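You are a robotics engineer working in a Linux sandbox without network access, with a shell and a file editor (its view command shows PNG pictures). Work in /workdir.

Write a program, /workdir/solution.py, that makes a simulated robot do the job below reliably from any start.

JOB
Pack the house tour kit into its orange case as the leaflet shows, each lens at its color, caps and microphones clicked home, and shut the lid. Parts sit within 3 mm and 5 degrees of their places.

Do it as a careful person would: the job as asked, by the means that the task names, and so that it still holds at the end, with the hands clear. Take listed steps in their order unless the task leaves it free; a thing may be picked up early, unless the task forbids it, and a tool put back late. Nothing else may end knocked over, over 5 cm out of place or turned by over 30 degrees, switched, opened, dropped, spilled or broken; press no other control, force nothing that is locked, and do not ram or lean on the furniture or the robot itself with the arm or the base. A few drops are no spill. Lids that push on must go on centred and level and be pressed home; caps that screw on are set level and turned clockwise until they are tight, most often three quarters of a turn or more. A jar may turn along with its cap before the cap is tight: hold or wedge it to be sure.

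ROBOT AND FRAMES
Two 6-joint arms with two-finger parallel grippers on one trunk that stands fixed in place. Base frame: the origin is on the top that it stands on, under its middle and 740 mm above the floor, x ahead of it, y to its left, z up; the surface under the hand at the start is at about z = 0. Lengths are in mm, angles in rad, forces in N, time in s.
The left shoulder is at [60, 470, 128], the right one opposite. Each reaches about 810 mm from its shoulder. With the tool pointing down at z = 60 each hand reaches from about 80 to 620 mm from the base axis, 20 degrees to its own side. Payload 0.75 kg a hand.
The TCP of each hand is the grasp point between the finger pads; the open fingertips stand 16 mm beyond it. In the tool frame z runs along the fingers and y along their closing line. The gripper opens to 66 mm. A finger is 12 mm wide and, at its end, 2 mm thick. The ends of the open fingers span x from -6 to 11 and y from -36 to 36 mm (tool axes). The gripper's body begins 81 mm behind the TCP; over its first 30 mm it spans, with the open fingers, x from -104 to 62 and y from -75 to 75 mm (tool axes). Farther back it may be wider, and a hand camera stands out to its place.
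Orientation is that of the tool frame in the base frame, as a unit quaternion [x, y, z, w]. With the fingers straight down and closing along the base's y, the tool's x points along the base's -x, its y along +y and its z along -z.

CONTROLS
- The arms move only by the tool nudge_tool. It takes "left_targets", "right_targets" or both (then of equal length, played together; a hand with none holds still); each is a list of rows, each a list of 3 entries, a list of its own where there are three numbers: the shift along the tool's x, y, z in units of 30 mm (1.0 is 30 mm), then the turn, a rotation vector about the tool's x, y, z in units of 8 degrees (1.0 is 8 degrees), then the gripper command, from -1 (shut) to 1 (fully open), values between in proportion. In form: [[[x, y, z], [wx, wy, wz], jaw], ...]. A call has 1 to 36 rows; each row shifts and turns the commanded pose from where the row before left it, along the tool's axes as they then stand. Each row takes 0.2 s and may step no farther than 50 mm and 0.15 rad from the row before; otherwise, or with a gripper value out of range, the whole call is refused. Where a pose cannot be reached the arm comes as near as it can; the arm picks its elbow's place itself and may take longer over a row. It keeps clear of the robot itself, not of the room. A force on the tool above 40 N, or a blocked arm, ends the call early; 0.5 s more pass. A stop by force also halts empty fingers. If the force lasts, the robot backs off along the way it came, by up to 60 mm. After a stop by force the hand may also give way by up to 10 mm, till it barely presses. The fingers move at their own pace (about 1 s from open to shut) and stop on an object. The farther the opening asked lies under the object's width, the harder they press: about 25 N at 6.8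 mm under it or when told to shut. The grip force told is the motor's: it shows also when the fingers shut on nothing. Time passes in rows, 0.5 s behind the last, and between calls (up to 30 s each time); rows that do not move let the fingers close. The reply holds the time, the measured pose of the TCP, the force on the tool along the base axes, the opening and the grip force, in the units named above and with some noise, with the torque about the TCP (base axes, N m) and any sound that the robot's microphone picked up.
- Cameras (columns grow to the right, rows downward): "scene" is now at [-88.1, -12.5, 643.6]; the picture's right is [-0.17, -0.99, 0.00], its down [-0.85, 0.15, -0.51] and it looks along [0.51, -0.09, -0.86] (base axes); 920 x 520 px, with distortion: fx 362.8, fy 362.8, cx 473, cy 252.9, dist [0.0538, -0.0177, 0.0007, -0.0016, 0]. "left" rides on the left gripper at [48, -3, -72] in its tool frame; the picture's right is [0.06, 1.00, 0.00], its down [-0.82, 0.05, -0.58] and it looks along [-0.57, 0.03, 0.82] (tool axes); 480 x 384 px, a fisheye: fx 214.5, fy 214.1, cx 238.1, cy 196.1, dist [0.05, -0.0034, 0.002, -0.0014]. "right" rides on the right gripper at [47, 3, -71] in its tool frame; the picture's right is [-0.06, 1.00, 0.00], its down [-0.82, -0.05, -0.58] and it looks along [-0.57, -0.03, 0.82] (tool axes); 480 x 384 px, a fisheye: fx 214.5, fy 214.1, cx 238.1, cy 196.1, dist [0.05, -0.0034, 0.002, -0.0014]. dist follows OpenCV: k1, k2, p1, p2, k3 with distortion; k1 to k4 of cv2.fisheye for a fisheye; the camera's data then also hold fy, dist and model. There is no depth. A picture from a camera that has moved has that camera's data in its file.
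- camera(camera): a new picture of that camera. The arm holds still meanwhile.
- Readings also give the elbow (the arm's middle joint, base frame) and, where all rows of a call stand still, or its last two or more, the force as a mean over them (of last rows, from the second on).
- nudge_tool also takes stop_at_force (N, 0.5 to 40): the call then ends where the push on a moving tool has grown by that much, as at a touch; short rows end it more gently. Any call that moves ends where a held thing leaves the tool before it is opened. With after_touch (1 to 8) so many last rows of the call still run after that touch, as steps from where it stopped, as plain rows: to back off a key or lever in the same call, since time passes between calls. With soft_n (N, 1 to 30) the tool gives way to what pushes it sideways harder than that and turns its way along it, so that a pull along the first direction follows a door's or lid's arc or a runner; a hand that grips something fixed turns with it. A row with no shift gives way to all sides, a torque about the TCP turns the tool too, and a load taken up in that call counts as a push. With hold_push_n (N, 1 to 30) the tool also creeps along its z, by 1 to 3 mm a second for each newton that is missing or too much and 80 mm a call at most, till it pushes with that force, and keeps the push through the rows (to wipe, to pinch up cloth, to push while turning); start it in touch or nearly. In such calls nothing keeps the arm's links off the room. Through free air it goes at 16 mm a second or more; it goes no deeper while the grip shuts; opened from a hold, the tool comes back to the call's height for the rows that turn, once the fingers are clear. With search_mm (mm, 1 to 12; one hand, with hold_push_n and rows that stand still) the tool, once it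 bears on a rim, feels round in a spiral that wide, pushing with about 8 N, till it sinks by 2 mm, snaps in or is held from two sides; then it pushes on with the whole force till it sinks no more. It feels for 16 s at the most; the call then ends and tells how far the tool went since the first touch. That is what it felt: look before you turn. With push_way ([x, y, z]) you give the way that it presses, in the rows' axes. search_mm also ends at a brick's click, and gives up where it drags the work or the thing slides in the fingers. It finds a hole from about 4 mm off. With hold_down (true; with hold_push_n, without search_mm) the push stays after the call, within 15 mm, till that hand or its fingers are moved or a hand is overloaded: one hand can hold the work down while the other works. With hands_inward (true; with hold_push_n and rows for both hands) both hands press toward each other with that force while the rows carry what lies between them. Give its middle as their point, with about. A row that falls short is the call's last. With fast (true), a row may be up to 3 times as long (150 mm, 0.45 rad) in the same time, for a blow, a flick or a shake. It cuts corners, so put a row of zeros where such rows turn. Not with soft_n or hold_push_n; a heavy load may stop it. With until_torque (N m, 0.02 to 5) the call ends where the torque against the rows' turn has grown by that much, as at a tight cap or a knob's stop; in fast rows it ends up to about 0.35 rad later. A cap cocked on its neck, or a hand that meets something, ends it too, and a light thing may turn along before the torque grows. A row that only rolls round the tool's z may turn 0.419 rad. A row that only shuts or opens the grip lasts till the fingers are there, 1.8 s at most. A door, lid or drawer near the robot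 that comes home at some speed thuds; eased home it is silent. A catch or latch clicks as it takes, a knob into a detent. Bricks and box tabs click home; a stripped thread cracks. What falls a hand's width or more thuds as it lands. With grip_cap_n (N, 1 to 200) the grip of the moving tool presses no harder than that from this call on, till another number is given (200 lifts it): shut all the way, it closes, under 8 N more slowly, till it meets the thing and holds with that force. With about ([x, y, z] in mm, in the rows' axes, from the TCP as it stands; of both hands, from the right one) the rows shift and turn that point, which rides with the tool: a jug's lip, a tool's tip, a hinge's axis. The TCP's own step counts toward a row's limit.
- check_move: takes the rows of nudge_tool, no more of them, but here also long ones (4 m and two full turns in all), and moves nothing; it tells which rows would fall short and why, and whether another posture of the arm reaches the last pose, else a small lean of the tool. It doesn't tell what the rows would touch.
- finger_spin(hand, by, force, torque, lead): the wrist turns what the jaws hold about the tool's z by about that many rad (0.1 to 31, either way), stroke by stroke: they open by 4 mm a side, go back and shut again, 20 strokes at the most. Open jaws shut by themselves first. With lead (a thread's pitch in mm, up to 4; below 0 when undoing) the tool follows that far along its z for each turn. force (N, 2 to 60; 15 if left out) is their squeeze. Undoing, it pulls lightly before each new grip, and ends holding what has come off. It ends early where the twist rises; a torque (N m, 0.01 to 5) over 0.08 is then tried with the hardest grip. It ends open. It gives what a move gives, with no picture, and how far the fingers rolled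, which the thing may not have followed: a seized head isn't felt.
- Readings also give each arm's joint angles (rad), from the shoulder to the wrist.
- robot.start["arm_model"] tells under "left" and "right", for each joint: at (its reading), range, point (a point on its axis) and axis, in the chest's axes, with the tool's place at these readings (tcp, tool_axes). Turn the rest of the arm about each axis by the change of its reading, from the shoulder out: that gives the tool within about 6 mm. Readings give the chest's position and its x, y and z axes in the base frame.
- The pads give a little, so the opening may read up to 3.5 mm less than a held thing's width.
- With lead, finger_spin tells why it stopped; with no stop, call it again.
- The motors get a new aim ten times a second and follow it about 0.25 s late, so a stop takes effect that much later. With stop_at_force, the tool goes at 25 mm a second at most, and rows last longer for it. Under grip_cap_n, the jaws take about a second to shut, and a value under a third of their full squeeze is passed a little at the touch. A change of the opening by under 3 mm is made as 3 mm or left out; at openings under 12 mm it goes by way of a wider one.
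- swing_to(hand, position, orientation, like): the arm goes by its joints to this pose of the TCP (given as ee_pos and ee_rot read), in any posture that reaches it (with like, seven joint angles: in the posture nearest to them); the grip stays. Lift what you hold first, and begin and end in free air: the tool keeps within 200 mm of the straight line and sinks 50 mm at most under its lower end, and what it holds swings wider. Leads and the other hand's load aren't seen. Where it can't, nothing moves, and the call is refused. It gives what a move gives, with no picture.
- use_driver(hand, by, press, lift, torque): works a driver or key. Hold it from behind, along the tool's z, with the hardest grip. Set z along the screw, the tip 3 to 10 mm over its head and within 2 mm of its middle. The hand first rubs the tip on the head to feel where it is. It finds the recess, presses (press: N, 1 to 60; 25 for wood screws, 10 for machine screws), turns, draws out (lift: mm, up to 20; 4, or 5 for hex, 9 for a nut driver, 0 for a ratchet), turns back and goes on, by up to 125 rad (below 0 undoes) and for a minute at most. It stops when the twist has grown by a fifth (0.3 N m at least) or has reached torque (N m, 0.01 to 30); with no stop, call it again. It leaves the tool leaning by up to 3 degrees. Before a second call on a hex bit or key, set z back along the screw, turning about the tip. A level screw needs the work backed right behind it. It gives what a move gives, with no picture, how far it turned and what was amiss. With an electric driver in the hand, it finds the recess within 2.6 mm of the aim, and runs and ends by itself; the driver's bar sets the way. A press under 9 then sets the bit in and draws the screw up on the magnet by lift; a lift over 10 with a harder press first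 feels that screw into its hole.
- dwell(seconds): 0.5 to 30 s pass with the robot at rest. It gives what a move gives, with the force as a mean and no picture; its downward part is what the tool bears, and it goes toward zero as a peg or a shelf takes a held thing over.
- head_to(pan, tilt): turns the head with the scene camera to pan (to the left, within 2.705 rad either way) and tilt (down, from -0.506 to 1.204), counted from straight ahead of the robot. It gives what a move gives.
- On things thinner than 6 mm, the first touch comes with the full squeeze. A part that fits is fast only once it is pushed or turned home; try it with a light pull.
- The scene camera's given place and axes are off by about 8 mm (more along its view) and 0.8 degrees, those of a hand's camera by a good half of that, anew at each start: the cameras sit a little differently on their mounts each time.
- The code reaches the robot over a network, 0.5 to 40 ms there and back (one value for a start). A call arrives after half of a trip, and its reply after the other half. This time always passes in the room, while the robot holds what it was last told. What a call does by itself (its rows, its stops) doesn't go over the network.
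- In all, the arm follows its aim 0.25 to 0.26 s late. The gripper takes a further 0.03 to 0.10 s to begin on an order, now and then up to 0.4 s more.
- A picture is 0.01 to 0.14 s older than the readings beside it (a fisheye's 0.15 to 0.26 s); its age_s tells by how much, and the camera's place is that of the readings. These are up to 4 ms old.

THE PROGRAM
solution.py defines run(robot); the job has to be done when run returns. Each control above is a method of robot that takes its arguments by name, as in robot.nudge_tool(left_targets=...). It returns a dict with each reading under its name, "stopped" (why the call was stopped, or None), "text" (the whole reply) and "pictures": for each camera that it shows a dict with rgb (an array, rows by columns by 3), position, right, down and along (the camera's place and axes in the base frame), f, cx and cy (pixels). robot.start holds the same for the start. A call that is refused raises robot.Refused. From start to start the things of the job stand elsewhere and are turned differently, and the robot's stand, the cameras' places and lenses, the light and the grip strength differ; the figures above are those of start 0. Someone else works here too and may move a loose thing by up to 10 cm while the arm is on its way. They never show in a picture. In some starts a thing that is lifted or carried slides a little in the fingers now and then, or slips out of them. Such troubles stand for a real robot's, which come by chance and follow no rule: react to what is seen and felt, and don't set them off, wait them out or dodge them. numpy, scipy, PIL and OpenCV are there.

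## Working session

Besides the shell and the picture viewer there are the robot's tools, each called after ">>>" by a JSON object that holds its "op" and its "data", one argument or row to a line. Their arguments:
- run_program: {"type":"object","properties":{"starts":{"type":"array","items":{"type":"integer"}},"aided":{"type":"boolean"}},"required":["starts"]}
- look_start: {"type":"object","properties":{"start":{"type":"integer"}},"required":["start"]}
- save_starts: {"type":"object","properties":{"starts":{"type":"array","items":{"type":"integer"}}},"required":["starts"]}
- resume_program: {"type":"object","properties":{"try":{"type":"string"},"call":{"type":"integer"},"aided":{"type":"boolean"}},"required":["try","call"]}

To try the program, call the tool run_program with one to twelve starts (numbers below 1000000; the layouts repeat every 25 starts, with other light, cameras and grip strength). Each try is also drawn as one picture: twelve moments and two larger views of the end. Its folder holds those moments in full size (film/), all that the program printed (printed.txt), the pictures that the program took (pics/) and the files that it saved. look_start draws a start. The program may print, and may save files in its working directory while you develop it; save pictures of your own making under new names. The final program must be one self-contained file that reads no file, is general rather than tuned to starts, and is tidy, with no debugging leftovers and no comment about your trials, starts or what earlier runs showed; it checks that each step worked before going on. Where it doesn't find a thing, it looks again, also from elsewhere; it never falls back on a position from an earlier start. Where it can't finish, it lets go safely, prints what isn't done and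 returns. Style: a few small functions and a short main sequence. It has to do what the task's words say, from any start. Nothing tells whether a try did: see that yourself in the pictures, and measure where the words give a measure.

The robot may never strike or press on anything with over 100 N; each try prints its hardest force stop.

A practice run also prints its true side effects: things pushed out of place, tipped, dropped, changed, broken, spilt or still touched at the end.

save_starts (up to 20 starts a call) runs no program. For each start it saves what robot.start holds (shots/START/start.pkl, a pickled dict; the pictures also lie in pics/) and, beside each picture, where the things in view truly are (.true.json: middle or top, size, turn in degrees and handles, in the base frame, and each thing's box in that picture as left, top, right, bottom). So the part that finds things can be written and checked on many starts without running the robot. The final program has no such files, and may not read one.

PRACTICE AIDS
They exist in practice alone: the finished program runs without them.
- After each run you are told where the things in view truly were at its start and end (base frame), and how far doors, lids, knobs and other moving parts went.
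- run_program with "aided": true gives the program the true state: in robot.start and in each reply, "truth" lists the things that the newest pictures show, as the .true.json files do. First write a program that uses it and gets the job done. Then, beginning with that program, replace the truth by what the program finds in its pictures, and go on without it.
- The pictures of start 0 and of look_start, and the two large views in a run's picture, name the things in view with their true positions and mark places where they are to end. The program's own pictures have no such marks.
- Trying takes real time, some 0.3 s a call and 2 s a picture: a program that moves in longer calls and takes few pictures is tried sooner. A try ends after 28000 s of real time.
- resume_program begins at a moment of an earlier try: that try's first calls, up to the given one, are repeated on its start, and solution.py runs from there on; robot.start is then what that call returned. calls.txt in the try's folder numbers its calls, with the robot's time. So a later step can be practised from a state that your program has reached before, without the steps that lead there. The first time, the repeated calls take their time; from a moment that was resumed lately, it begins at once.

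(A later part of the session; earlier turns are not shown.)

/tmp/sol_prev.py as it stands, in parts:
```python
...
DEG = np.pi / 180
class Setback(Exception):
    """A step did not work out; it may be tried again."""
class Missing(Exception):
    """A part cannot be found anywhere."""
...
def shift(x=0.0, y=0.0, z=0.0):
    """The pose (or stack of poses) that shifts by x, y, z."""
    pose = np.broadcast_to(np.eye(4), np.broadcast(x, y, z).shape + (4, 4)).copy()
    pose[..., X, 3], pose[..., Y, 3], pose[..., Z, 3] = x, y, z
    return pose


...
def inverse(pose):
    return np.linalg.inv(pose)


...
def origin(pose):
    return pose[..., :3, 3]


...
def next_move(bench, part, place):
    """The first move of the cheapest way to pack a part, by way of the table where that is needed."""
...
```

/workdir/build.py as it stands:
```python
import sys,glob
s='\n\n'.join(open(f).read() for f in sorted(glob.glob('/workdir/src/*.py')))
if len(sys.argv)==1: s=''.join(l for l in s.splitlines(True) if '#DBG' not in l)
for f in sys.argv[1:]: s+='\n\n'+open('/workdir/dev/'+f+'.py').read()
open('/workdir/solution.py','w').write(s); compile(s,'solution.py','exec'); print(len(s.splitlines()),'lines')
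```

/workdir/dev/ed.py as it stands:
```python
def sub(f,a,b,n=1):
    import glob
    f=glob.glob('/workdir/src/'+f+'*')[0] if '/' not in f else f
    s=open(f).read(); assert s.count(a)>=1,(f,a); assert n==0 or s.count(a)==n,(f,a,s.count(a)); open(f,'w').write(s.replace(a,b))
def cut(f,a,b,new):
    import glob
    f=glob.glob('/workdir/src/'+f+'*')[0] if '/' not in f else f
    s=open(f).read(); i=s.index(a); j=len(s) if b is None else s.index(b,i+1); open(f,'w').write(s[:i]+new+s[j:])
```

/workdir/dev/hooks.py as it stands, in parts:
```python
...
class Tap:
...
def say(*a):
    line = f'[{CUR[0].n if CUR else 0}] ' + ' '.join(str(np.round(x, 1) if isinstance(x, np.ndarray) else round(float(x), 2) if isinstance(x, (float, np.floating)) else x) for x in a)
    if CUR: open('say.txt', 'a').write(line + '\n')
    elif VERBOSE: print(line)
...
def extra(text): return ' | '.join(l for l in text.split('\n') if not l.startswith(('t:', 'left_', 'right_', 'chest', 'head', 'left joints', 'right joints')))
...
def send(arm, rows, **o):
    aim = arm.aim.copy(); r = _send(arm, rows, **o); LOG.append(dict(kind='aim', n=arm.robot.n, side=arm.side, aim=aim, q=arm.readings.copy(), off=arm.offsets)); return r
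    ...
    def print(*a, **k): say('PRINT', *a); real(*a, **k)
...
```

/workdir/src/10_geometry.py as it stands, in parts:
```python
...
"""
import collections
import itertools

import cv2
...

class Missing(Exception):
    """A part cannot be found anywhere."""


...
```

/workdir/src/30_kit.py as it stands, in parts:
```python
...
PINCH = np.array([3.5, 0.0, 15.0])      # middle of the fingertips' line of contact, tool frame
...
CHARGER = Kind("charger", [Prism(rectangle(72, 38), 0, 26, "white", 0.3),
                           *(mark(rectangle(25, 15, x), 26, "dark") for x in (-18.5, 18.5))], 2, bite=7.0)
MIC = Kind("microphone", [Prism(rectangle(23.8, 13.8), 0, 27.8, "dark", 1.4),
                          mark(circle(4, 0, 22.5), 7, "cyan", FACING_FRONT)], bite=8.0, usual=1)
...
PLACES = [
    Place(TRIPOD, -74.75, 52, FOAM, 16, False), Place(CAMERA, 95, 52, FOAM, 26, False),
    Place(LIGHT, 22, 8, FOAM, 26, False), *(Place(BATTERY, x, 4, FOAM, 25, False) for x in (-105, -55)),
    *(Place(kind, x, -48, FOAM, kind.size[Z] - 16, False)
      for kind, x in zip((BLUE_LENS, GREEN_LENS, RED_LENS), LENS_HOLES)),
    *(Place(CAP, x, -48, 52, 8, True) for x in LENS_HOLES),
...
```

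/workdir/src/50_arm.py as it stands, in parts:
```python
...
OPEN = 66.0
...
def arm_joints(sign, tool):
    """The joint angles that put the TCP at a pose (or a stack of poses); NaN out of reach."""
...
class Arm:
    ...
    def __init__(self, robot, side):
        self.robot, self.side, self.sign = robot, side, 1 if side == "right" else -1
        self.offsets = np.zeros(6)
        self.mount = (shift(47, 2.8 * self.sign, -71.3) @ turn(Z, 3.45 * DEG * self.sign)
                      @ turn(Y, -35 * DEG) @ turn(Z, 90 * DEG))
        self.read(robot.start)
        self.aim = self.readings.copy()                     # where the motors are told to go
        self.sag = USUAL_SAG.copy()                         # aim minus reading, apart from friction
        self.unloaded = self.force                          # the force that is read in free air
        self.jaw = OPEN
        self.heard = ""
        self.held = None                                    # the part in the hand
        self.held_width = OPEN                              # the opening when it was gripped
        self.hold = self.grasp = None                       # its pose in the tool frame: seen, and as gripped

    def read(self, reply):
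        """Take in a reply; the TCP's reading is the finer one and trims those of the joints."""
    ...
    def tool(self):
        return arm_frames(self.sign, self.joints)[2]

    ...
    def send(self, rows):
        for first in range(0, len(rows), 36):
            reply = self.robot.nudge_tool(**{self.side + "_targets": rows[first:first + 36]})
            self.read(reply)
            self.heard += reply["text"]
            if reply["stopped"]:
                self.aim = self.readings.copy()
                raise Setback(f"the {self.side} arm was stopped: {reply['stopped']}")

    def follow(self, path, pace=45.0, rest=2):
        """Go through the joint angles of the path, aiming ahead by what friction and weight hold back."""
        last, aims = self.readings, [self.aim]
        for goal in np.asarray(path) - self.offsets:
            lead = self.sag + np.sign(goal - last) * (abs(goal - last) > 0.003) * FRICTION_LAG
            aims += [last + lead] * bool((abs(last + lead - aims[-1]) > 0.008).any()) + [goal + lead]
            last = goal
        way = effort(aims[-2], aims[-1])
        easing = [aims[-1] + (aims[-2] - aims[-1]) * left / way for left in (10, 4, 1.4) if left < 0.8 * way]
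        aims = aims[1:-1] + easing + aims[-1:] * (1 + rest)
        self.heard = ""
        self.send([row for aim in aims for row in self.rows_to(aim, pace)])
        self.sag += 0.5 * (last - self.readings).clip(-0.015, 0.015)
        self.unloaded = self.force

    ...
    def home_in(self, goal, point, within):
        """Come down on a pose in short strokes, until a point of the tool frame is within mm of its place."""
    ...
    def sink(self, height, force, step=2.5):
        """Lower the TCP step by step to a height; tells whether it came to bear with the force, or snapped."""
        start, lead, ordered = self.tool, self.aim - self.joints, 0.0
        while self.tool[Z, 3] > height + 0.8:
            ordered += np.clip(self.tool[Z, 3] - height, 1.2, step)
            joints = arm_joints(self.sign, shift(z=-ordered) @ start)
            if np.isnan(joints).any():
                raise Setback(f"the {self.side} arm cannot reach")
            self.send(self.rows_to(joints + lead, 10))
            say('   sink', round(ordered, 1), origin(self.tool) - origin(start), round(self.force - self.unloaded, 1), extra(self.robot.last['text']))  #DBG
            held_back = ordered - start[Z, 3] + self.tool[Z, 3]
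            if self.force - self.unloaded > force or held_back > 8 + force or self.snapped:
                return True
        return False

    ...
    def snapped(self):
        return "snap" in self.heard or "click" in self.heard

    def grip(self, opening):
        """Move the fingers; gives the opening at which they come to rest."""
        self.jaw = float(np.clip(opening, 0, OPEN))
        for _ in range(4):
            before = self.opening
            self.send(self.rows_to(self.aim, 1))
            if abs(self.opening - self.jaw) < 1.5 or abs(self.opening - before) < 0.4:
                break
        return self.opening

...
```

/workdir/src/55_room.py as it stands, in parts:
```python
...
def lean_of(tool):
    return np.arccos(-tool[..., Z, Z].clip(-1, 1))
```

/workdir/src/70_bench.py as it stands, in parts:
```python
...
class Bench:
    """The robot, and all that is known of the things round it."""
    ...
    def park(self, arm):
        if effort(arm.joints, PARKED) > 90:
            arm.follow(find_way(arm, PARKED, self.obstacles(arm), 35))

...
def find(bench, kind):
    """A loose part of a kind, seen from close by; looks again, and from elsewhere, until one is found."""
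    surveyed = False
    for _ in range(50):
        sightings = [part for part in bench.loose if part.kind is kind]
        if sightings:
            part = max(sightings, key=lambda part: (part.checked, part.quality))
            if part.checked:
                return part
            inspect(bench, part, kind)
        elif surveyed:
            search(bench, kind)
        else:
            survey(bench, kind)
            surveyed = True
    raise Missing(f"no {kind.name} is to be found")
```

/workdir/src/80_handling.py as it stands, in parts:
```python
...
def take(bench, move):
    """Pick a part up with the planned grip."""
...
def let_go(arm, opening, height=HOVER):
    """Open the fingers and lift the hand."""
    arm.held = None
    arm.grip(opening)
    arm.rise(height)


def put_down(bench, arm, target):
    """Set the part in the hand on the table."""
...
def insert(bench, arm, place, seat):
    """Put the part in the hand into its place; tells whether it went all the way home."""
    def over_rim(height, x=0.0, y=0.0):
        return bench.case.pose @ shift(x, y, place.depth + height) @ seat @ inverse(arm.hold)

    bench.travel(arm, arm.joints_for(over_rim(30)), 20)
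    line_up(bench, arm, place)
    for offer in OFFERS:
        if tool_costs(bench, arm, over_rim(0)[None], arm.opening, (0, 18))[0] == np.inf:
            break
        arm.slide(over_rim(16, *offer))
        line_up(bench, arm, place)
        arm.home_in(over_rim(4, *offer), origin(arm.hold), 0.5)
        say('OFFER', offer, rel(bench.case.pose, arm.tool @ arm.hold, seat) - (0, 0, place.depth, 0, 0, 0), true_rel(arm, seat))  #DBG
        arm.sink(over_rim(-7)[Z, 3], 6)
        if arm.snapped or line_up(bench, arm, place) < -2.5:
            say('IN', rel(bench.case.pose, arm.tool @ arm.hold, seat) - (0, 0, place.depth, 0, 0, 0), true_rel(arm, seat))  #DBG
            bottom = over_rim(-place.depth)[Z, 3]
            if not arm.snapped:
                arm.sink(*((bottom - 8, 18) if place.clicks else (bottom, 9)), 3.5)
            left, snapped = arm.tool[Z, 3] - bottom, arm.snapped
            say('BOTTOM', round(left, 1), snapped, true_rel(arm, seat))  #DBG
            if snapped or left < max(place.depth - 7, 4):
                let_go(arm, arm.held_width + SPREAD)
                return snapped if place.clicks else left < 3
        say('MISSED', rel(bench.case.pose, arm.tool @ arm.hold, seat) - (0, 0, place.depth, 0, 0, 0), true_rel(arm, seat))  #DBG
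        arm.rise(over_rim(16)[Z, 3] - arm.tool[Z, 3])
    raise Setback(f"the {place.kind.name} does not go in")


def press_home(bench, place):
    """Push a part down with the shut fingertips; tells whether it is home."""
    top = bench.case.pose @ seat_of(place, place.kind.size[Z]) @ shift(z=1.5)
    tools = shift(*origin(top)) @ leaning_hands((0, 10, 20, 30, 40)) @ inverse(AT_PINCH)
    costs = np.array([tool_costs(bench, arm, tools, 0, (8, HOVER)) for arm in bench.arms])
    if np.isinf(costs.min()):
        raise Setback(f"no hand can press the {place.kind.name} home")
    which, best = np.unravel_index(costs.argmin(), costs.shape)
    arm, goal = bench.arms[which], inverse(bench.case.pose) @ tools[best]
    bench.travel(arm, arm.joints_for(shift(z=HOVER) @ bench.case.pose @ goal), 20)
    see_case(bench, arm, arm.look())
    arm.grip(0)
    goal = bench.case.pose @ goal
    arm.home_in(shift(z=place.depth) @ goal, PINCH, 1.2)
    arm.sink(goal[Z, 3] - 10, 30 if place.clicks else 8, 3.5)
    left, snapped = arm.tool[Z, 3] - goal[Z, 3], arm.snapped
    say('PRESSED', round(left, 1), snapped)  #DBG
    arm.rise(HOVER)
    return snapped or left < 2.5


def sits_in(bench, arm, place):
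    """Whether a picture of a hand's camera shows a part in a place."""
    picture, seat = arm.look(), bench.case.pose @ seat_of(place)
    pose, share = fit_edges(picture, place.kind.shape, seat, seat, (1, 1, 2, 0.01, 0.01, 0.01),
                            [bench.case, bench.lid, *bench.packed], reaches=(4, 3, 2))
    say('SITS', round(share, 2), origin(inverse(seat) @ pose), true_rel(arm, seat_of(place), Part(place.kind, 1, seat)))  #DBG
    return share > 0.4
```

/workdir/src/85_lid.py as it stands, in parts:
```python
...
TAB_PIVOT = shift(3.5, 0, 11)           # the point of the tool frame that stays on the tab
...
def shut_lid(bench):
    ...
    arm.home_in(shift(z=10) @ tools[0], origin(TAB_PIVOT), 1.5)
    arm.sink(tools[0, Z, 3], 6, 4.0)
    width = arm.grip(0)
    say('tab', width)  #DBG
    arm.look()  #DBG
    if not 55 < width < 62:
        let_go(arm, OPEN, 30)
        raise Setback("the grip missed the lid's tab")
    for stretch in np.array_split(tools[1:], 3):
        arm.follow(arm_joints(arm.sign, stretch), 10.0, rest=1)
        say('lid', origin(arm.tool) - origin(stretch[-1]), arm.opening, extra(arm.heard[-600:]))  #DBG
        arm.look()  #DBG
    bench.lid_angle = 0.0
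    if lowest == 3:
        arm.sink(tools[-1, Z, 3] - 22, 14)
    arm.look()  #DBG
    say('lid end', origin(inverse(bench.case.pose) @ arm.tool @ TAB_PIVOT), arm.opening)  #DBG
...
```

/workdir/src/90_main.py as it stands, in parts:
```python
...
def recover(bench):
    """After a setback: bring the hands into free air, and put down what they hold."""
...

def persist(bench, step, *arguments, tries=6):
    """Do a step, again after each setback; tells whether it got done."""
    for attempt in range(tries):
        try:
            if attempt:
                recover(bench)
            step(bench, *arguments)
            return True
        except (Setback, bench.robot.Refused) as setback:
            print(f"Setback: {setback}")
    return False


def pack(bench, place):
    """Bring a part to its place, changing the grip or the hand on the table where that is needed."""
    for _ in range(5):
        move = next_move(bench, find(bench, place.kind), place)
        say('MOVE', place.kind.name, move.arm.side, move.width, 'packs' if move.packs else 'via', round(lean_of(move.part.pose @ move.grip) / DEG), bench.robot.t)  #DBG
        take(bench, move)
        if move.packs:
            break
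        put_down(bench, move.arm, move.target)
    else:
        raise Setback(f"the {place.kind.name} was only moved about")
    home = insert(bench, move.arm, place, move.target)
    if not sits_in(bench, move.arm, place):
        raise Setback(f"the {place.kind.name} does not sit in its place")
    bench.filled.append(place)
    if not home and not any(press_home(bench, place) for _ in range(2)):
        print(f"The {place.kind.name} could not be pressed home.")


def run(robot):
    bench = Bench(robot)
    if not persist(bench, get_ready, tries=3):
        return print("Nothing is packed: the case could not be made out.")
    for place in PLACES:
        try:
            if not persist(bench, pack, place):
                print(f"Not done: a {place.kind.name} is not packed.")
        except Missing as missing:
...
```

```bash
cd /workdir && cat > /tmp/e.py <<'EOF'
exec(open('/workdir/dev/ed.py').read())
sub('10_','''class Missing(Exception):
    """A part cannot be found anywhere."""''','''class Failure(Exception):
    """The job cannot be finished."""''')
sub('70_','raise Missing(','raise Failure(')
sub('50_','''        self.heard = ""
        self.held = None ''','''        self.clicks = 0                                     # how many were heard while it moved
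        self.held = None ''')
sub('50_','''            self.heard += reply["text"]
''','''            self.clicks += "snap" in reply["text"] or "click" in reply["text"]
            if 'heard' in reply['text']: say('HEARD', extra(reply['text']))  #DBG
''')
sub('50_','''        self.heard = ""
        self.send(''','''        self.send(''')
sub('50_','''tells whether it came to bear with the force, or snapped."""
        start, lead, ordered = self.tool, self.aim - self.joints, 0.0''','''stop where it bears with the force, or at a click."""
        start, lead, ordered, clicks = self.tool, self.aim - self.joints, 0.0, self.clicks''')
cut('50_','            if self.force - self.unloaded > force','    def grip','''            if self.force - self.unloaded > force or held_back > 8 + force or self.clicks > clicks:
                break

''')
sub('80_','''        arm.sink(over_rim(-7)[Z, 3], 6)
        if arm.snapped or''','''        clicks = arm.clicks
        arm.sink(over_rim(-7)[Z, 3], 6)
        if arm.clicks > clicks or''')
sub('80_','if not arm.snapped:','if arm.clicks == clicks:')
sub('80_','left, snapped = arm.tool[Z, 3] - bottom, arm.snapped','left, snapped = arm.tool[Z, 3] - bottom, arm.clicks > clicks')
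sub('80_','''    arm.home_in(shift(z=place.depth) @ goal, PINCH, 1.2)
''','''    clicks = arm.clicks
    arm.home_in(shift(z=place.depth) @ goal, PINCH, 1.2)
''')
sub('80_','arm.tool[Z, 3] - goal[Z, 3], arm.snapped','arm.tool[Z, 3] - goal[Z, 3], arm.clicks > clicks')
cut('85_','    for stretch in np.array_split',None,'''    clicks = arm.clicks
    for stretch in np.array_split(tools[1:], 3):
        arm.follow(arm_joints(arm.sign, stretch), 10.0, rest=1)
        say('lid', origin(arm.tool) - origin(stretch[-1]), arm.opening)  #DBG
    bench.lid_angle = 0.0
    if lowest == 3 and arm.clicks == clicks:
        arm.sink(tools[-1, Z, 3] - 22, 14)
    say('lid end', origin(inverse(bench.case.pose) @ arm.tool @ TAB_PIVOT), arm.opening)  #DBG
    let_go(arm, OPEN, 30)
    if arm.clicks == clicks:
        raise Failure("the lid did not click shut")
''')
cut('90_','def persist',None,'''def persist(bench, step, *arguments, tries=6):
    """Do a step, again after each setback."""
    for attempt in range(tries):
        try:
            if attempt:
                recover(bench)
            return step(bench, *arguments)
        except (Setback, bench.robot.Refused) as setback:
            reason = str(setback)
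            print(f"Setback: {reason}.")
    raise Failure(reason)


def pack(bench, place):
    """Bring a part to its place, changing the grip or the hand on the table where that is needed."""
    for _ in range(5):
        move = next_move(bench, find(bench, place.kind), place)
        say('MOVE', place.kind.name, move.arm.side, move.width, 'packs' if move.packs else 'via', round(lean_of(move.part.pose @ move.grip) / DEG), bench.robot.t)  #DBG
        take(bench, move)
        if move.packs:
            break
        put_down(bench, move.arm, move.target)
    else:
        raise Setback(f"the {place.kind.name} was only moved about")
    home = insert(bench, move.arm, place, move.target)
    if not sits_in(bench, move.arm, place):
        raise Setback(f"the {place.kind.name} does not sit in its place")
    bench.filled.append(place)
    if not home:
        persist(bench, press_home, place, tries=3)


def withdraw(bench):
    """Put down what the hands hold, and park the arms."""
    if any(arm.held for arm in bench.arms):
        recover(bench)
    for arm in bench.arms:
        bench.park(arm)


def run(robot):
    bench = Bench(robot)
    try:
        persist(bench, get_ready, tries=3)
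        for place in PLACES:
            if place.clicks and not any(other.x == place.x or (other.kind is CHARGER and place.kind is MIC) for other in bench.filled): continue  #DBG
            try: persist(bench, pack, place); continue  #DBG
            except Failure as failure: print('FAILED', place.kind.name, failure); persist(bench, withdraw); continue  #DBG
            persist(bench, pack, place)
        persist(bench, shut_lid, tries=3)
        persist(bench, withdraw)
    except Failure as failure:
        left = [place.kind.name for place in PLACES if place not in bench.filled]
        print(f"Not done: {failure}. The lid is not shut; still to be packed: {', '.join(left) or 'nothing'}.")
        with contextlib.suppress(Failure):
            persist(bench, withdraw, tries=2)
''')
sub('10_','import collections\n','import collections\nimport contextlib\n')
sub('80_','''    """Push a part down with the shut fingertips; tells whether it is home."""''','''    """Push a part home with the shut fingertips."""''')
sub('80_','''    return snapped or left < 2.5
''','''    if not snapped and left > 2.5:
        raise Setback(f"the {place.kind.name} does not go home")
''')
EOF
python3 /tmp/e.py; grep -n "snapped\|heard\|Missing" src/* dev/hooks.py | cut -c1-150; python3 build.py hooks
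```

```text
src/50_arm.py:64:        self.clicks = 0                                     # how many were heard while it moved
src/50_arm.py:108:            if 'heard' in reply['text']: say('HEARD', extra(reply['text']))  #DBG
src/80_handling.py:148:            left, snapped = arm.tool[Z, 3] - bottom, arm.clicks > clicks
src/80_handling.py:149:            say('BOTTOM', round(left, 1), snapped, true_rel(arm, seat))  #DBG
src/80_handling.py:150:            if snapped or left < max(place.depth - 7, 4):
src/80_handling.py:152:                return snapped if place.clicks else left < 3
src/80_handling.py:174:    left, snapped = arm.tool[Z, 3] - goal[Z, 3], arm.clicks > clicks
src/80_handling.py:175:    say('PRESSED', round(left, 1), snapped)  #DBG
src/80_handling.py:177:    if not snapped and left > 2.5:
1827 lines
```

>>> {"op": "run_program", "data": {
  "starts": [101,102,103,104,105,106,107,108,110,111,112,113],
  "aided": true
}}

```text
start 101: the program ran to its end; ended at 706 s after 467 calls; force stops 0; side effects: none; picture: runs/022_start101/film.png
truly, at the start (base frame, mm): orange kit case middle [339.0, -28.0, 18.0], turned -88.0 degrees; blue lens middle [259.0, 257.0, 17.0], turned -23.0 degrees; green lens middle [120.0, 277.0, 15.0], turned -126.0 degrees; red lens middle [204.0, 196.0, 21.0], turned -124.0 degrees; camera battery middle [432.0, -335.0, 20.0], turned -36.0 degrees; camera battery middle [261.0, -230.0, 20.0], turned -41.0 degrees; video light middle [522.0, -258.0, 21.0], turned -52.0 degrees; tour camera middle [343.0, -227.0, 21.0], turned -121.0 degrees; folded tripod middle [434.0, 268.0, 14.0], turned -97.0 degrees; lens cap middle [184.0, 78.0, 6.0], turned -132.0 degrees; lens cap middle [364.0, 183.0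, 6.0], turned -145.0 degrees; lens cap middle [218.0, 376.0, 6.0], turned 8.0 degrees; clip microphone middle [168.0, -224.0, 7.0], turned 158.0 degrees; clip microphone middle [165.0, -313.0, 7.0], turned -146.0 degrees; kit case lid middle [478.0, -24.0, 122.0], turned to 105.0 degrees (shut 0.0, open 105.0); leaflet middle [581.0, 297.0, 133.0], turned -88.0 degrees
truly, at the end (base frame, mm): orange kit case middle [339.0, -28.0, 18.0], turned -88.0 degrees; blue lens middle [288.0, 75.0, 35.0], turned -37.0 degrees; microphone charger middle [591.0, -97.0, 13.0], turned 3.0 degrees; camera battery middle [340.0, 78.0, 31.0], turned 92.0 degrees; camera battery middle [342.0, 28.0, 31.0], turned 92.0 degrees; video light middle [348.0, -49.0, 31.0], turned -88.0 degrees; tour camera middle [390.0, -121.0, 31.0], turned -88.0 degrees; folded tripod middle [389.0, 34.0, 34.0], turned -88.0 degrees; lens cap middle [290.0, 20.0, 50.0], turned 139.0 degrees; lens cap middle [291.0, -35.0, 50.0], turned 171.0 degrees; lens cap middle [288.0, 75.0, 50.0], turned -21.0 degrees; clip microphone middle [168.0, -224.0, 7.0], turned 158.0 degrees; clip microphone middle [165.0, -313.0, 7.0], turned -146.0 degrees; leaflet middle [581.0, 297.0, 133.0], turned -88.0 degrees
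truly, parts that move: kit case lid turns from 0 (shut) to 105 (open) degrees: 105 at the start, -0 to 105 on the way, -0 at the end
Setback: no grip brings the charger to its place.
Setback: no grip brings the charger to its place.
Setback: no grip brings the charger to its place.
Setback: no grip brings the charger to its place.
Setback: no grip brings the charger to its place.
Setback: no grip brings the charger to its place.
FAILED charger no grip brings the charger to its place
467 calls 706 s 1116 real 68 cpu

start 102: the program ran to its end; ended at 899 s after 648 calls; force stops 0; side effects: none; picture: runs/022_start102/film.png
truly, at the start (base frame, mm): orange kit case middle [284.0, 29.0, 18.0], turned -111.0 degrees; blue lens middle [148.0, 247.0, 17.0], turned 83.0 degrees; green lens middle [124.0, 320.0, 15.0], turned -80.0 degrees; red lens middle [230.0, 246.0, 21.0], turned -144.0 degrees; microphone charger middle [35.0, -102.0, 13.0], turned -2.0 degrees; camera battery middle [399.0, -184.0, 20.0], turned -149.0 degrees; camera battery middle [303.0, -188.0, 20.0], turned 71.0 degrees; video light middle [360.0, -361.0, 21.0], turned 22.0 degrees; tour camera middle [511.0, -314.0, 21.0], turned -95.0 degrees; folded tripod middle [430.0, 314.0, 14.0], turned -77.0 degrees; lens cap middle [348.0, 255.0, 6.0], turned -86.0 degrees; lens cap middle [338.0, 318.0, 6.0], turned 96.0 degrees; lens cap middle [408.0, 418.0, 6.0], turned -166.0 degrees; clip microphone middle [265.0, -246.0, 7.0], turned 136.0 degrees; clip microphone middle [173.0, -303.0, 7.0], turned -8.0 degrees; kit case lid middle [413.0, -21.0, 122.0], turned to 105.0 degrees (shut 0.0, open 105.0)
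truly, at the end (base frame, mm): orange kit case middle [283.0, 30.0, 18.0], turned -112.0 degrees; blue lens middle [278.0, 144.0, 35.0], turned 62.0 degrees; green lens middle [257.0, 94.0, 37.0], turned -87.0 degrees; red lens middle [237.0, 42.0, 31.0], turned -106.0 degrees; microphone charger middle [207.0, -31.0, 33.0], turned -112.0 degrees; camera battery middle [307.0, 80.0, 31.0], turned -112.0 degrees; camera battery middle [326.0, 126.0, 31.0], turned 68.0 degrees; video light middle [282.0, 6.0, 31.0], turned -112.0 degrees; tour camera middle [292.0, -77.0, 31.0], turned -111.0 degrees; folded tripod middle [354.0, 66.0, 34.0], turned -111.0 degrees; lens cap middle [237.0, 42.0, 50.0], turned -62.0 degrees; lens cap middle [278.0, 144.0, 50.0], turned 75.0 degrees; lens cap middle [257.0, 94.0, 50.0], turned 157.0 degrees; clip microphone middle [265.0, -246.0, 7.0], turned 136.0 degrees; clip microphone middle [176.0, -292.0, 7.0], turned -1.0 degrees; kit case lid middle [281.0, 30.0, 58.0], turned to -0.0 degrees (shut 0.0, open 105.0)
truly, parts that move: kit case lid turns from 0 (shut) to 105 (open) degrees: 105 at the start, -0 to 105 on the way, -0 at the end
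Setback: the grip missed the microphone.
Setback: the grip missed the microphone.
Setback: the grip missed the microphone.
Setback: it found no way there; nothing moved.
Setback: it found no way there; nothing moved.
Setback: it found no way there; nothing moved.
FAILED microphone it found no way there; nothing moved
Setback: the grip missed the microphone.
Setback: it found no way there; nothing moved.
Setback: it found no way there; nothing moved.
Setback: it found no way there; nothing moved.
Setback: it found no way there; nothing moved.
Setback: it found no way there; nothing moved.
FAILED microphone it found no way there; nothing moved
640 calls 899 s 1404 real 78 cpu

start 103: the program ran to its end; ended at 1198 s after 797 calls; force stops 0; side effects: none; picture: runs/022_start103/film.png
truly, at the start (base frame, mm): orange kit case middle [393.0, 11.0, 18.0], turned -10.0 degrees; blue lens middle [237.0, 244.0, 17.0], turned -138.0 degrees; green lens middle [385.0, 347.0, 15.0], turned 39.0 degrees; red lens middle [163.0, 105.0, 21.0], turned -164.0 degrees; microphone charger middle [358.0, -254.0, 13.0], turned 87.0 degrees; camera battery middle [100.0, -151.0, 20.0], turned 134.0 degrees; camera battery middle [194.0, -135.0, 20.0], turned -136.0 degrees; video light middle [552.0, -162.0, 21.0], turned 142.0 degrees; tour camera middle [400.0, -398.0, 21.0], turned 28.0 degrees; folded tripod middle [424.0, 220.0, 14.0], turned -59.0 degrees; lens cap middle [282.0, 172.0, 6.0], turned -90.0 degrees; lens cap middle [343.0, 218.0, 6.0], turned -101.0 degrees; lens cap middle [207.0, 357.0, 6.0], turned 11.0 degrees; clip microphone middle [184.0, -203.0, 7.0], turned -10.0 degrees; clip microphone middle [132.0, -230.0, 7.0],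 turned -31.0 degrees; kit case lid middle [417.0, 148.0, 122.0], turned to 105.0 degrees (shut 0.0, open 105.0)
truly, at the end (base frame, mm): orange kit case middle [393.0, 10.0, 18.0], turned -10.0 degrees; blue lens middle [281.0, -20.0, 35.0], turned -133.0 degrees; green lens middle [336.0, -30.0, 37.0], turned -16.0 degrees; red lens middle [390.0, -39.0, 31.0], turned -54.0 degrees; microphone charger middle [468.0, -52.0, 33.0], turned -10.0 degrees; camera battery middle [340.0, 23.0, 31.0], turned -10.0 degrees; camera battery middle [290.0, 32.0, 31.0], turned 170.0 degrees; video light middle [416.0, 14.0, 31.0], turned -10.0 degrees; tour camera middle [495.0, 41.0, 31.0], turned -10.0 degrees; folded tripod middle [342.0, 71.0, 34.0], turned -9.0 degrees; lens cap middle [336.0, -30.0, 50.0], turned -24.0 degrees; lens cap middle [390.0, -39.0, 50.0], turned -5.0 degrees; lens cap middle [281.0, -20.0, 50.0], turned 1.0 degrees; clip microphone middle [459.0, -11.0, 43.0], turned 170.0 degrees; leaflet middle [603.0, 368.0, 133.0], turned -92.0 degrees
truly, parts that move: kit case lid turns from 0 (shut) to 105 (open) degrees: 105 at the start, -0 to 105 on the way, -0 at the end
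Setback: the camera does not go home.
797 calls 1198 s 1829 real 80 cpu

start 104: the program ran to its end; ended at 1038 s after 632 calls; force stops 0; side effects: none; picture: runs/022_start104/film.png
truly, at the start (base frame, mm): orange kit case middle [206.0, 29.0, 18.0], turned -80.0 degrees; blue lens middle [163.0, 222.0, 17.0], turned -100.0 degrees; green lens middle [205.0, 414.0, 15.0], turned -97.0 degrees; red lens middle [20.0, 106.0, 21.0], turned -176.0 degrees; microphone charger middle [284.0, -369.0, 13.0], turned 14.0 degrees; camera battery middle [201.0, -304.0, 20.0], turned -144.0 degrees; camera battery middle [171.0, -191.0, 20.0], turned 47.0 degrees; video light middle [505.0, -188.0, 21.0], turned -147.0 degrees; tour camera middle [382.0, -106.0, 21.0], turned -74.0 degrees; folded tripod middle [373.0, 395.0, 14.0], turned 88.0 degrees; lens cap middle [396.0, 151.0, 6.0], turned 58.0 degrees; lens cap middle [231.0, 328.0, 6.0], turned 16.0 degrees; lens cap middle [274.0, 471.0, 6.0], turned 44.0 degrees; clip microphone middle [379.0, -240.0, 7.0], turned 10.0 degrees; clip microphone middle [74.0, -339.0, 7.0], turned 5.0 degrees; kit case lid middle [343.0, 52.0, 122.0], turned to 105.0 degrees (shut 0.0, open 105.0)
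truly, at the end (base frame, mm): orange kit case middle [206.0, 29.0, 18.0], turned -80.0 degrees; blue lens middle [142.0, 124.0, 35.0], turned -31.0 degrees; red lens middle [160.0, 15.0, 31.0], turned -137.0 degrees; microphone charger middle [284.0, -369.0, 13.0], turned 14.0 degrees; camera battery middle [202.0, 84.0, 31.0], turned -81.0 degrees; camera battery middle [193.0, 133.0, 31.0], turned -80.0 degrees; video light middle [218.0, 8.0, 31.0], turned -81.0 degrees; tour camera middle [387.0, -99.0, 21.0], turned -74.0 degrees; folded tripod middle [247.0, 96.0, 34.0], turned -80.0 degrees; lens cap middle [151.0, 69.0, 50.0], turned 82.0 degrees; lens cap middle [142.0, 124.0, 50.0], turned 85.0 degrees; lens cap middle [160.0, 15.0, 50.0], turned 54.0 degrees; clip microphone middle [379.0, -240.0, 7.0], turned 10.0 degrees; clip microphone middle [74.0, -339.0, 7.0], turned 5.0 degrees; leaflet middle [547.0, 396.0, 133.0], turned -91.0 degrees
truly, parts that move: kit case lid turns from 0 (shut) to 105 (open) degrees: 105 at the start, -0 to 105 on the way, -0 at the end
Setback: the grip missed the camera.
Setback: the grip missed the camera.
Setback: the grip missed the camera.
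Setback: the grip missed the camera.
Setback: the grip missed the camera.
Setback: the grip missed the camera.
FAILED camera the grip missed the camera
Setback: the green lens is not where it was seen.
Setback: no grip brings the charger to its place.
Setback: no grip brings the charger to its place.
Setback: no grip brings the charger to its place.
Setback: no grip brings the charger to its place.
Setback: no grip brings the charger to its place.
Setback: no grip brings the charger to its place.
FAILED charger no grip brings the charger to its place
632 calls 1038 s 1627 real 109 cpu

start 105: the program ran to its end; ended at 1360 s after 931 calls; force stops 0; side effects: none; picture: runs/022_start105/film.png
truly, at the start (base frame, mm): orange kit case middle [351.0, 3.0, 18.0], turned -159.0 degrees; blue lens middle [283.0, 183.0, 17.0], turned 1.0 degrees; green lens middle [126.0, 291.0, 15.0], turned 110.0 degrees; red lens middle [207.0, 232.0, 21.0], turned -15.0 degrees; microphone charger middle [288.0, -245.0, 13.0], turned 24.0 degrees; camera battery middle [509.0, -352.0, 20.0], turned -121.0 degrees; video light middle [233.0, -461.0, 21.0], turned -178.0 degrees; tour camera middle [380.0, -443.0, 21.0], turned -25.0 degrees; folded tripod middle [421.0, 236.0, 14.0], turned -113.0 degrees; lens cap middle [340.0, 204.0, 6.0], turned -91.0 degrees; lens cap middle [289.0, 290.0, 6.0], turned -59.0 degrees; lens cap middle [364.0, 345.0, 6.0], turned -119.0 degrees; clip microphone middle [285.0, -380.0, 7.0], turned -151.0 degrees; clip microphone middle [133.0, -333.0, 7.0], turned 11.0 degrees; kit case lid middle [401.0, -127.0, 122.0], turned to 105.0 degrees (shut 0.0, open 105.0); leaflet middle [603.0, 369.0, 133.0], turned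 -87.0 degrees
truly, at the end (base frame, mm): orange kit case middle [351.0, 3.0, 18.0], turned -159.0 degrees; leaflet middle [603.0, 369.0, 133.0], turned -87.0 degrees
truly, parts that move: kit case lid turns from 0 (shut) to 105 (open) degrees: 105 at the start, -0 to 105 on the way, -0 at the end
Setback: the right arm was stopped: stopped in row 6 (right hand): the held thing left the tool; the commanded pose is now the measured one.
Setback: the microphone does not go in.
Setback: the microphone does not go in.
931 calls 1360 s 2126 real 101 cpu

start 106: the program ran to its end; ended at 1122 s after 771 calls; force stops 0; side effects: none; picture: runs/022_start106/film.png
truly, at the start (base frame, mm): orange kit case middle [320.0, 40.0, 18.0], turned -90.0 degrees; blue lens middle [140.0, 321.0, 17.0], turned -12.0 degrees; green lens middle [222.0, 443.0, 15.0], turned 0.0 degrees; red lens middle [148.0, 131.0, 21.0], turned 111.0 degrees; microphone charger middle [195.0, -196.0, 13.0], turned -11.0 degrees; camera battery middle [549.0, -284.0, 20.0], turned -85.0 degrees; camera battery middle [462.0, -145.0, 20.0], turned -81.0 degrees; video light middle [376.0, -168.0, 21.0], turned -118.0 degrees; tour camera middle [425.0, -276.0, 21.0], turned 80.0 degrees; folded tripod middle [432.0, 306.0, 14.0], turned 87.0 degrees; lens cap middle [204.0, 267.0, 6.0], turned -92.0 degrees; lens cap middle [342.0, 266.0, 6.0], turned -164.0 degrees; lens cap middle [321.0, 368.0, 6.0], turned -78.0 degrees; clip microphone middle [279.0, -331.0, 7.0], turned -6.0 degrees; clip microphone middle [226.0, -391.0, 7.0], turned 179.0 degrees; kit case lid middle [459.0, 40.0, 122.0], turned to 105.0 degrees (shut 0.0, open 105.0)
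truly, at the end (base frame, mm): orange kit case middle [320.0, 40.0, 18.0], turned -90.0 degrees; blue lens middle [273.0, 145.0, 35.0], turned -43.0 degrees; green lens middle [273.0, 89.0, 37.0], turned -74.0 degrees; red lens middle [273.0, 35.0, 31.0], turned 51.0 degrees; microphone charger middle [272.0, -44.0, 33.0], turned 90.0 degrees; camera battery middle [325.0, 145.0, 31.0], turned -90.0 degrees; camera battery middle [325.0, 96.0, 31.0], turned 90.0 degrees; video light middle [328.0, 18.0, 31.0], turned -90.0 degrees; tour camera middle [368.0, -54.0, 31.0], turned -90.0 degrees; folded tripod middle [372.0, 101.0, 34.0], turned -90.0 degrees; lens cap middle [273.0, 89.0, 50.0], turned -91.0 degrees; lens cap middle [273.0, 35.0, 50.0], turned 166.0 degrees; lens cap middle [273.0, 145.0, 50.0], turned -123.0 degrees; clip microphone middle [272.0, -63.0, 46.0], turned 90.0 degrees; clip microphone middle [272.0, -25.0, 46.0], turned 90.0 degrees; leaflet middle [589.0, 362.0, 133.0], turned -82.0 degrees
truly, parts that move: kit case lid turns from 0 (shut) to 105 (open) degrees: 105 at the start, -0 to 105 on the way, -0 at the end
Setback: the battery does not go in.
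Setback: the microphone is not where it was seen.
771 calls 1122 s 1758 real 82 cpu

start 107: the program ran to its end; ended at 1315 s after 930 calls; force stops 2, the hardest at 42 N; side effects: none; picture: runs/022_start107/film.png
truly, at the start (base frame, mm): orange kit case middle [345.0, 24.0, 18.0], turned -89.0 degrees; blue lens middle [76.0, 257.0, 17.0], turned 142.0 degrees; green lens middle [158.0, 310.0, 15.0], turned -98.0 degrees; red lens middle [115.0, 121.0, 21.0], turned 171.0 degrees; microphone charger middle [338.0, -425.0, 13.0], turned -55.0 degrees; camera battery middle [487.0, -295.0, 20.0], turned -2.0 degrees; camera battery middle [212.0, -108.0, 20.0], turned -155.0 degrees; video light middle [249.0, -210.0, 21.0], turned -178.0 degrees; tour camera middle [325.0, -258.0, 21.0], turned -6.0 degrees; folded tripod middle [399.0, 384.0, 14.0], turned 85.0 degrees; lens cap middle [265.0, 220.0, 6.0], turned 173.0 degrees; lens cap middle [341.0, 288.0, 6.0], turned -72.0 degrees; lens cap middle [255.0, 389.0, 6.0], turned 15.0 degrees; clip microphone middle [132.0, -299.0, 7.0], turned -93.0 degrees; clip microphone middle [219.0, -400.0, 7.0], turned 100.0 degrees; kit case lid middle [484.0, 26.0, 122.0], turned to 105.0 degrees (shut 0.0, open 105.0)
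truly, at the end (base frame, mm): orange kit case middle [403.0, 337.0, 18.0], turned -173.0 degrees; microphone charger middle [313.0, 374.0, 33.0], turned 7.0 degrees; tour camera middle [314.0, 278.0, 31.0], turned -173.0 degrees; clip microphone middle [332.0, 377.0, 46.0], turned 7.0 degrees; clip microphone middle [293.0, 372.0, 52.0], turned 7.0 degrees; kit case lid middle [410.0, 279.0, 127.0], turned to 55.6 degrees (shut 0.0, open 105.0)
truly, parts that move: kit case lid turns from 0 (shut) to 105 (open) degrees: 105 at the start, 10.5 to 105 on the way, 55.6 at the end
Setback: the light does not go home.
Setback: the light does not go home.
Setback: the light does not go home.
FAILED light the light does not go home
Setback: the grip missed the microphone.
Setback: the grip missed the microphone.
Setback: the right arm was stopped: stopped in row 1 (right hand): the force on the tool passed its limit at 41 N (the readings are from after the stop); the commanded pose is now the measured one.
Setback: the microphone does not go home.
Setback: the microphone does not go home.
Setback: the microphone does not go home.
FAILED microphone the microphone does not go home
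Setback: the grip missed the lid's tab.
Setback: the left arm was stopped: stopped in row 1 (left hand): the force on the tool passed its limit at 42 N (the readings are from after the stop); the commanded pose is now the measured one.
solution.py:1656: RuntimeWarning: divide by zero encountered in divide
  tools = shift(*np.outer(off, angles / angles[0])) @ tools
solution.py:1656: RuntimeWarning: invalid value encountered in divide
  tools = shift(*np.outer(off, angles / angles[0])) @ tools
solution.py:1656: RuntimeWarning: invalid value encountered in matmul
  tools = shift(*np.outer(off, angles / angles[0])) @ tools
Setback: the left arm cannot reach.
Not done: the left arm cannot reach. The lid is not shut; still to be packed: nothing.
930 calls 1315 s 2199 real 81 cpu

start 108: the program ran to its end; ended at 896 s after 612 calls; force stops 0; side effects: none; picture: runs/022_start108/film.png
truly, at the start (base frame, mm): orange kit case middle [336.0, -91.0, 18.0], turned -98.0 degrees; blue lens middle [102.0, 131.0, 17.0], turned -156.0 degrees; green lens middle [141.0, 283.0, 15.0], turned 11.0 degrees; red lens middle [270.0, 102.0, 21.0], turned 57.0 degrees; microphone charger middle [112.0, -138.0, 13.0], turned -42.0 degrees; camera battery middle [116.0, -280.0, 20.0], turned 159.0 degrees; video light middle [391.0, -465.0, 21.0], turned -80.0 degrees; tour camera middle [537.0, -410.0, 21.0], turned 173.0 degrees; folded tripod middle [414.0, 183.0, 14.0], turned 1.0 degrees; lens cap middle [348.0, 122.0, 6.0], turned 15.0 degrees; lens cap middle [206.0, 197.0, 6.0], turned -169.0 degrees; lens cap middle [313.0, 299.0, 6.0], turned 162.0 degrees; clip microphone middle [355.0, -330.0, 7.0], turned 16.0 degrees; clip microphone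 middle [175.0, -366.0, 7.0], turned 56.0 degrees; kit case lid middle [473.0, -110.0, 122.0], turned to 105.0 degrees (shut 0.0, open 105.0); leaflet middle [585.0, 256.0, 133.0], turned -90.0 degrees
truly, at the end (base frame, mm): orange kit case middle [336.0, -91.0, 18.0], turned -98.0 degrees; microphone charger middle [278.0, -168.0, 33.0], turned 82.0 degrees; camera battery middle [499.0, -125.0, 20.0], turned 46.0 degrees; clip microphone middle [281.0, -150.0, 46.0], turned 82.0 degrees; leaflet middle [585.0, 256.0, 133.0], turned -90.0 degrees
truly, parts that move: kit case lid turns from 0 (shut) to 105 (open) degrees: 105 at the start, -0 to 105 on the way, -0 at the end
Setback: no grip brings the battery to its place.
Setback: no grip brings the battery to its place.
Setback: no grip brings the battery to its place.
Setback: no grip brings the battery to its place.
Setback: no grip brings the battery to its place.
Setback: no grip brings the battery to its place.
FAILED battery no grip brings the battery to its place
612 calls 896 s 1398 real 83 cpu

start 110: the program ran to its end; ended at 1035 s after 727 calls; force stops 0; side effects: none; picture: runs/022_start110/film.png
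truly, at the start (base frame, mm): orange kit case middle [341.0, -35.0, 18.0], turned -79.0 degrees; blue lens middle [80.0, 191.0, 17.0], turned 120.0 degrees; green lens middle [228.0, 276.0, 15.0], turned -112.0 degrees; red lens middle [211.0, 204.0, 21.0], turned 75.0 degrees; microphone charger middle [443.0, -284.0, 13.0], turned -86.0 degrees; camera battery middle [93.0, -264.0, 20.0], turned 125.0 degrees; camera battery middle [249.0, -255.0, 20.0], turned 1.0 degrees; video light middle [334.0, -299.0, 21.0], turned -118.0 degrees; folded tripod middle [407.0, 216.0, 14.0], turned -72.0 degrees; lens cap middle [288.0, 180.0, 6.0], turned 155.0 degrees; lens cap middle [324.0, 271.0, 6.0], turned -87.0 degrees; lens cap middle [251.0, 395.0, 6.0], turned -25.0 degrees; clip microphone middle [107.0, -352.0, 7.0], turned 162.0 degrees; clip microphone middle [187.0, -425.0, 7.0], turned 44.0 degrees; kit case lid middle [477.0, -9.0, 122.0], turned to 105.0 degrees (shut 0.0, open 105.0); leaflet middle [599.0, 348.0, 133.0], turned -89.0 degrees
truly, at the end (base frame, mm): orange kit case middle [341.0, -35.0, 18.0], turned -79.0 degrees; blue lens middle [273.0, 58.0, 35.0], turned 40.0 degrees; green lens middle [284.0, 4.0, 37.0], turned -131.0 degrees; red lens middle [295.0, -50.0, 31.0], turned 42.0 degrees; microphone charger middle [310.0, -127.0, 33.0], turned -79.0 degrees; camera battery middle [334.0, 19.0, 31.0], turned 101.0 degrees; camera battery middle [325.0, 68.0, 31.0], turned 101.0 degrees; video light middle [352.0, -56.0, 31.0], turned -79.0 degrees; folded tripod middle [380.0, 33.0, 34.0], turned -79.0 degrees; lens cap middle [295.0, -50.0, 50.0], turned 151.0 degrees; lens cap middle [273.0, 58.0, 50.0], turned -106.0 degrees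; lens cap middle [284.0, 4.0, 50.0], turned -59.0 degrees; clip microphone middle [306.0, -109.0, 46.0], turned 101.0 degrees; clip microphone middle [189.0, -422.0, 7.0], turned 44.0 degrees; leaflet middle [599.0, 348.0, 133.0], turned -89.0 degrees
truly, parts that move: kit case lid turns from 0 (shut) to 105 (open) degrees: 105 at the start, 105 to 105 on the way, 105 at the end
Setback: no grip brings the camera to its place.
Setback: no grip brings the camera to its place.
Setback: no grip brings the camera to its place.
Setback: no grip brings the camera to its place.
Setback: no grip brings the camera to its place.
Setback: no grip brings the camera to its place.
FAILED camera no grip brings the camera to its place
Setback: the charger is not where it was seen.
Setback: the grip missed the microphone.
Setback: the grip missed the microphone.
Setback: the grip missed the microphone.
Setback: the grip missed the microphone.
Setback: the grip missed the microphone.
Setback: no free way for the right arm.
FAILED microphone no free way for the right arm
Setback: no free way for the right arm.
Setback: it found no way there; nothing moved.
Setback: it found no way there; nothing moved.
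Setback: it found no way there; nothing moved.
Setback: no free way for the right arm.
Setback: no free way for the right arm.
Not done: no free way for the right arm. The lid is not shut; still to be packed: camera, microphone.
Setback: no free way for the right arm.
724 calls 1035 s 1564 real 106 cpu

start 111: the program ran to its end; ended at 951 s after 654 calls; force stops 0; side effects: none; picture: runs/022_start111/film.png
truly, at the start (base frame, mm): orange kit case middle [352.0, 58.0, 18.0], turned -93.0 degrees; blue lens middle [140.0, 295.0, 17.0], turned -82.0 degrees; green lens middle [227.0, 388.0, 15.0], turned 31.0 degrees; red lens middle [117.0, 226.0, 21.0], turned 138.0 degrees; microphone charger middle [135.0, -49.0, 13.0], turned 40.0 degrees; camera battery middle [322.0, -355.0, 20.0], turned 63.0 degrees; camera battery middle [248.0, -173.0, 20.0], turned 176.0 degrees; video light middle [369.0, -171.0, 21.0], turned -44.0 degrees; tour camera middle [534.0, -232.0, 21.0], turned 52.0 degrees; folded tripod middle [403.0, 363.0, 14.0], turned 86.0 degrees; lens cap middle [198.0, 214.0, 6.0], turned -178.0 degrees; lens cap middle [236.0, 326.0, 6.0], turned -77.0 degrees; lens cap middle [305.0, 458.0, 6.0], turned 177.0 degrees; clip microphone middle [148.0, -185.0, 7.0], turned 104.0 degrees; clip microphone middle [80.0, -302.0, 7.0], turned -51.0 degrees; leaflet middle [577.0, 376.0, 133.0], turned -91.0 degrees
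truly, at the end (base frame, mm): orange kit case middle [351.0, 58.0, 18.0], turned -93.0 degrees; leaflet middle [577.0, 376.0, 133.0], turned -91.0 degrees
truly, parts that move: kit case lid turns from 0 (shut) to 105 (open) degrees: 105 at the start, -0 to 105 on the way, -0 at the end
654 calls 951 s 1519 real 65 cpu

start 112: the program ran to its end; ended at 1463 s after 952 calls; force stops 2, the hardest at 46 N; side effects: none; picture: runs/022_start112/film.png
truly, at the start (base frame, mm): orange kit case middle [288.0, -49.0, 18.0], turned -89.0 degrees; blue lens middle [21.0, 116.0, 17.0], turned 82.0 degrees; green lens middle [74.0, 243.0, 15.0], turned -20.0 degrees; red lens middle [123.0, 102.0, 21.0], turned -127.0 degrees; microphone charger middle [285.0, -345.0, 13.0], turned 91.0 degrees; camera battery middle [-15.0, -219.0, 20.0], turned 20.0 degrees; camera battery middle [565.0, -231.0, 20.0], turned 79.0 degrees; video light middle [64.0, -203.0, 21.0], turned -60.0 degrees; tour camera middle [90.0, -90.0, 21.0], turned -125.0 degrees; folded tripod middle [361.0, 356.0, 14.0], turned 112.0 degrees; lens cap middle [404.0, 180.0, 6.0], turned -73.0 degrees; lens cap middle [230.0, 245.0, 6.0], turned 11.0 degrees; lens cap middle [157.0, 211.0, 6.0], turned 41.0 degrees; clip microphone middle [186.0, -429.0, 7.0], turned -91.0 degrees; clip microphone middle [276.0, -458.0, 7.0], turned -165.0 degrees; kit case lid middle [426.0, -47.0, 122.0], turned to 105.0 degrees (shut 0.0, open 105.0)
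truly, at the end (base frame, mm): orange kit case middle [288.0, -49.0, 18.0], turned -89.0 degrees; blue lens middle [239.0, 55.0, 35.0], turned 128.0 degrees; microphone charger middle [242.0, -134.0, 33.0], turned 91.0 degrees; camera battery middle [291.0, 5.0, 31.0], turned 91.0 degrees; video light middle [297.0, -70.0, 31.0], turned -89.0 degrees; tour camera middle [337.0, -143.0, 31.0], turned -89.0 degrees; folded tripod middle [339.0, 13.0, 34.0], turned -89.0 degrees; lens cap middle [239.0, 55.0, 50.0], turned -13.0 degrees; lens cap middle [240.0, -55.0, 50.0], turned 72.0 degrees; lens cap middle [239.0, -1.0, 50.0], turned 71.0 degrees; clip microphone middle [186.0, -429.0, 7.0], turned -91.0 degrees; clip microphone middle [276.0, -458.0, 7.0], turned -165.0 degrees; leaflet middle [553.0, 260.0, 133.0], turned -89.0 degrees
truly, parts that move: kit case lid turns from 0 (shut) to 105 (open) degrees: 105 at the start, -0 to 105 on the way, -0 at the end
Setback: the camera does not go in.
Setback: the grip missed the microphone.
Setback: the grip missed the microphone.
Setback: the grip missed the microphone.
Setback: it found no way there; nothing moved.
Setback: it found no way there; nothing moved.
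Setback: it found no way there; nothing moved.
FAILED microphone it found no way there; nothing moved
Setback: the grip missed the microphone.
Setback: the grip missed the microphone.
Setback: the grip missed the microphone.
Setback: the right arm was stopped: stopped in row 3 (right hand): the force on the tool passed its limit at 46 N (the readings are from after the stop); the commanded pose is now the measured one.
Setback: the grip missed the microphone.
Setback: the microphone is not where it was seen.
FAILED microphone the microphone is not where it was seen
Setback: the grip missed the lid's tab.
949 calls 1464 s 2215 real 94 cpu

start 113: the program ran to its end; ended at 1542 s after 1051 calls; force stops 1, the hardest at 41 N; side effects: none; picture: runs/022_start113/film.png
truly, at the start (base frame, mm): orange kit case middle [245.0, -51.0, 18.0], turned -92.0 degrees; blue lens middle [137.0, 193.0, 17.0], turned -146.0 degrees; green lens middle [79.0, 308.0, 15.0], turned 2.0 degrees; red lens middle [147.0, 295.0, 21.0], turned 19.0 degrees; microphone charger middle [224.0, -510.0, 13.0], turned -23.0 degrees; camera battery middle [97.0, -147.0, 20.0], turned 121.0 degrees; camera battery middle [186.0, -274.0, 20.0], turned -116.0 degrees; video light middle [354.0, -333.0, 21.0], turned -38.0 degrees; tour camera middle [272.0, -291.0, 21.0], turned 131.0 degrees; folded tripod middle [327.0, 237.0, 14.0], turned 94.0 degrees; lens cap middle [261.0, 189.0, 6.0], turned -46.0 degrees; lens cap middle [223.0, 279.0, 6.0], turned -30.0 degrees; lens cap middle [226.0, 348.0, 6.0], turned 90.0 degrees; clip microphone middle [-36.0, -253.0, 7.0], turned 174.0 degrees; clip microphone middle [183.0, -430.0, 7.0], turned -163.0 degrees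; kit case lid middle [384.0, -56.0, 122.0], turned to 105.0 degrees (shut 0.0, open 105.0)
truly, at the end (base frame, mm): orange kit case middle [246.0, -51.0, 18.0], turned -92.0 degrees; camera battery middle [251.0, 4.0, 31.0], turned 88.0 degrees; video light middle [253.0, -73.0, 31.0], turned -92.0 degrees; tour camera middle [290.0, -147.0, 31.0], turned -92.0 degrees; folded tripod middle [300.0, 7.0, 34.0], turned -92.0 degrees; lens cap middle [198.0, -55.0, 50.0], turned 41.0 degrees; lens cap middle [199.0, 1.0, 50.0], turned 27.0 degrees; lens cap middle [201.0, 55.0, 50.0], turned 148.0 degrees; leaflet middle [471.0, 309.0, 133.0], turned -92.0 degrees
truly, parts that move: kit case lid turns from 0 (shut) to 105 (open) degrees: 105 at the start, -0 to 105 on the way, -0 at the end
Setback: the right arm was stopped: stopped in row 18 (right hand): the held thing left the tool; the commanded pose is now the measured one.
Setback: the grip missed the camera.
Setback: the camera is not where it was seen.
Setback: the right arm was stopped: stopped in row 18 (right hand): the force on the tool passed its limit at 41 N (the readings are from after the stop); the commanded pose is now the measured one.
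Setback: the battery is not where it was seen.
Setback: the microphone does not go in.
Setback: the microphone does not go in.
1051 calls 1542 s 2514 real 103 cpu
```

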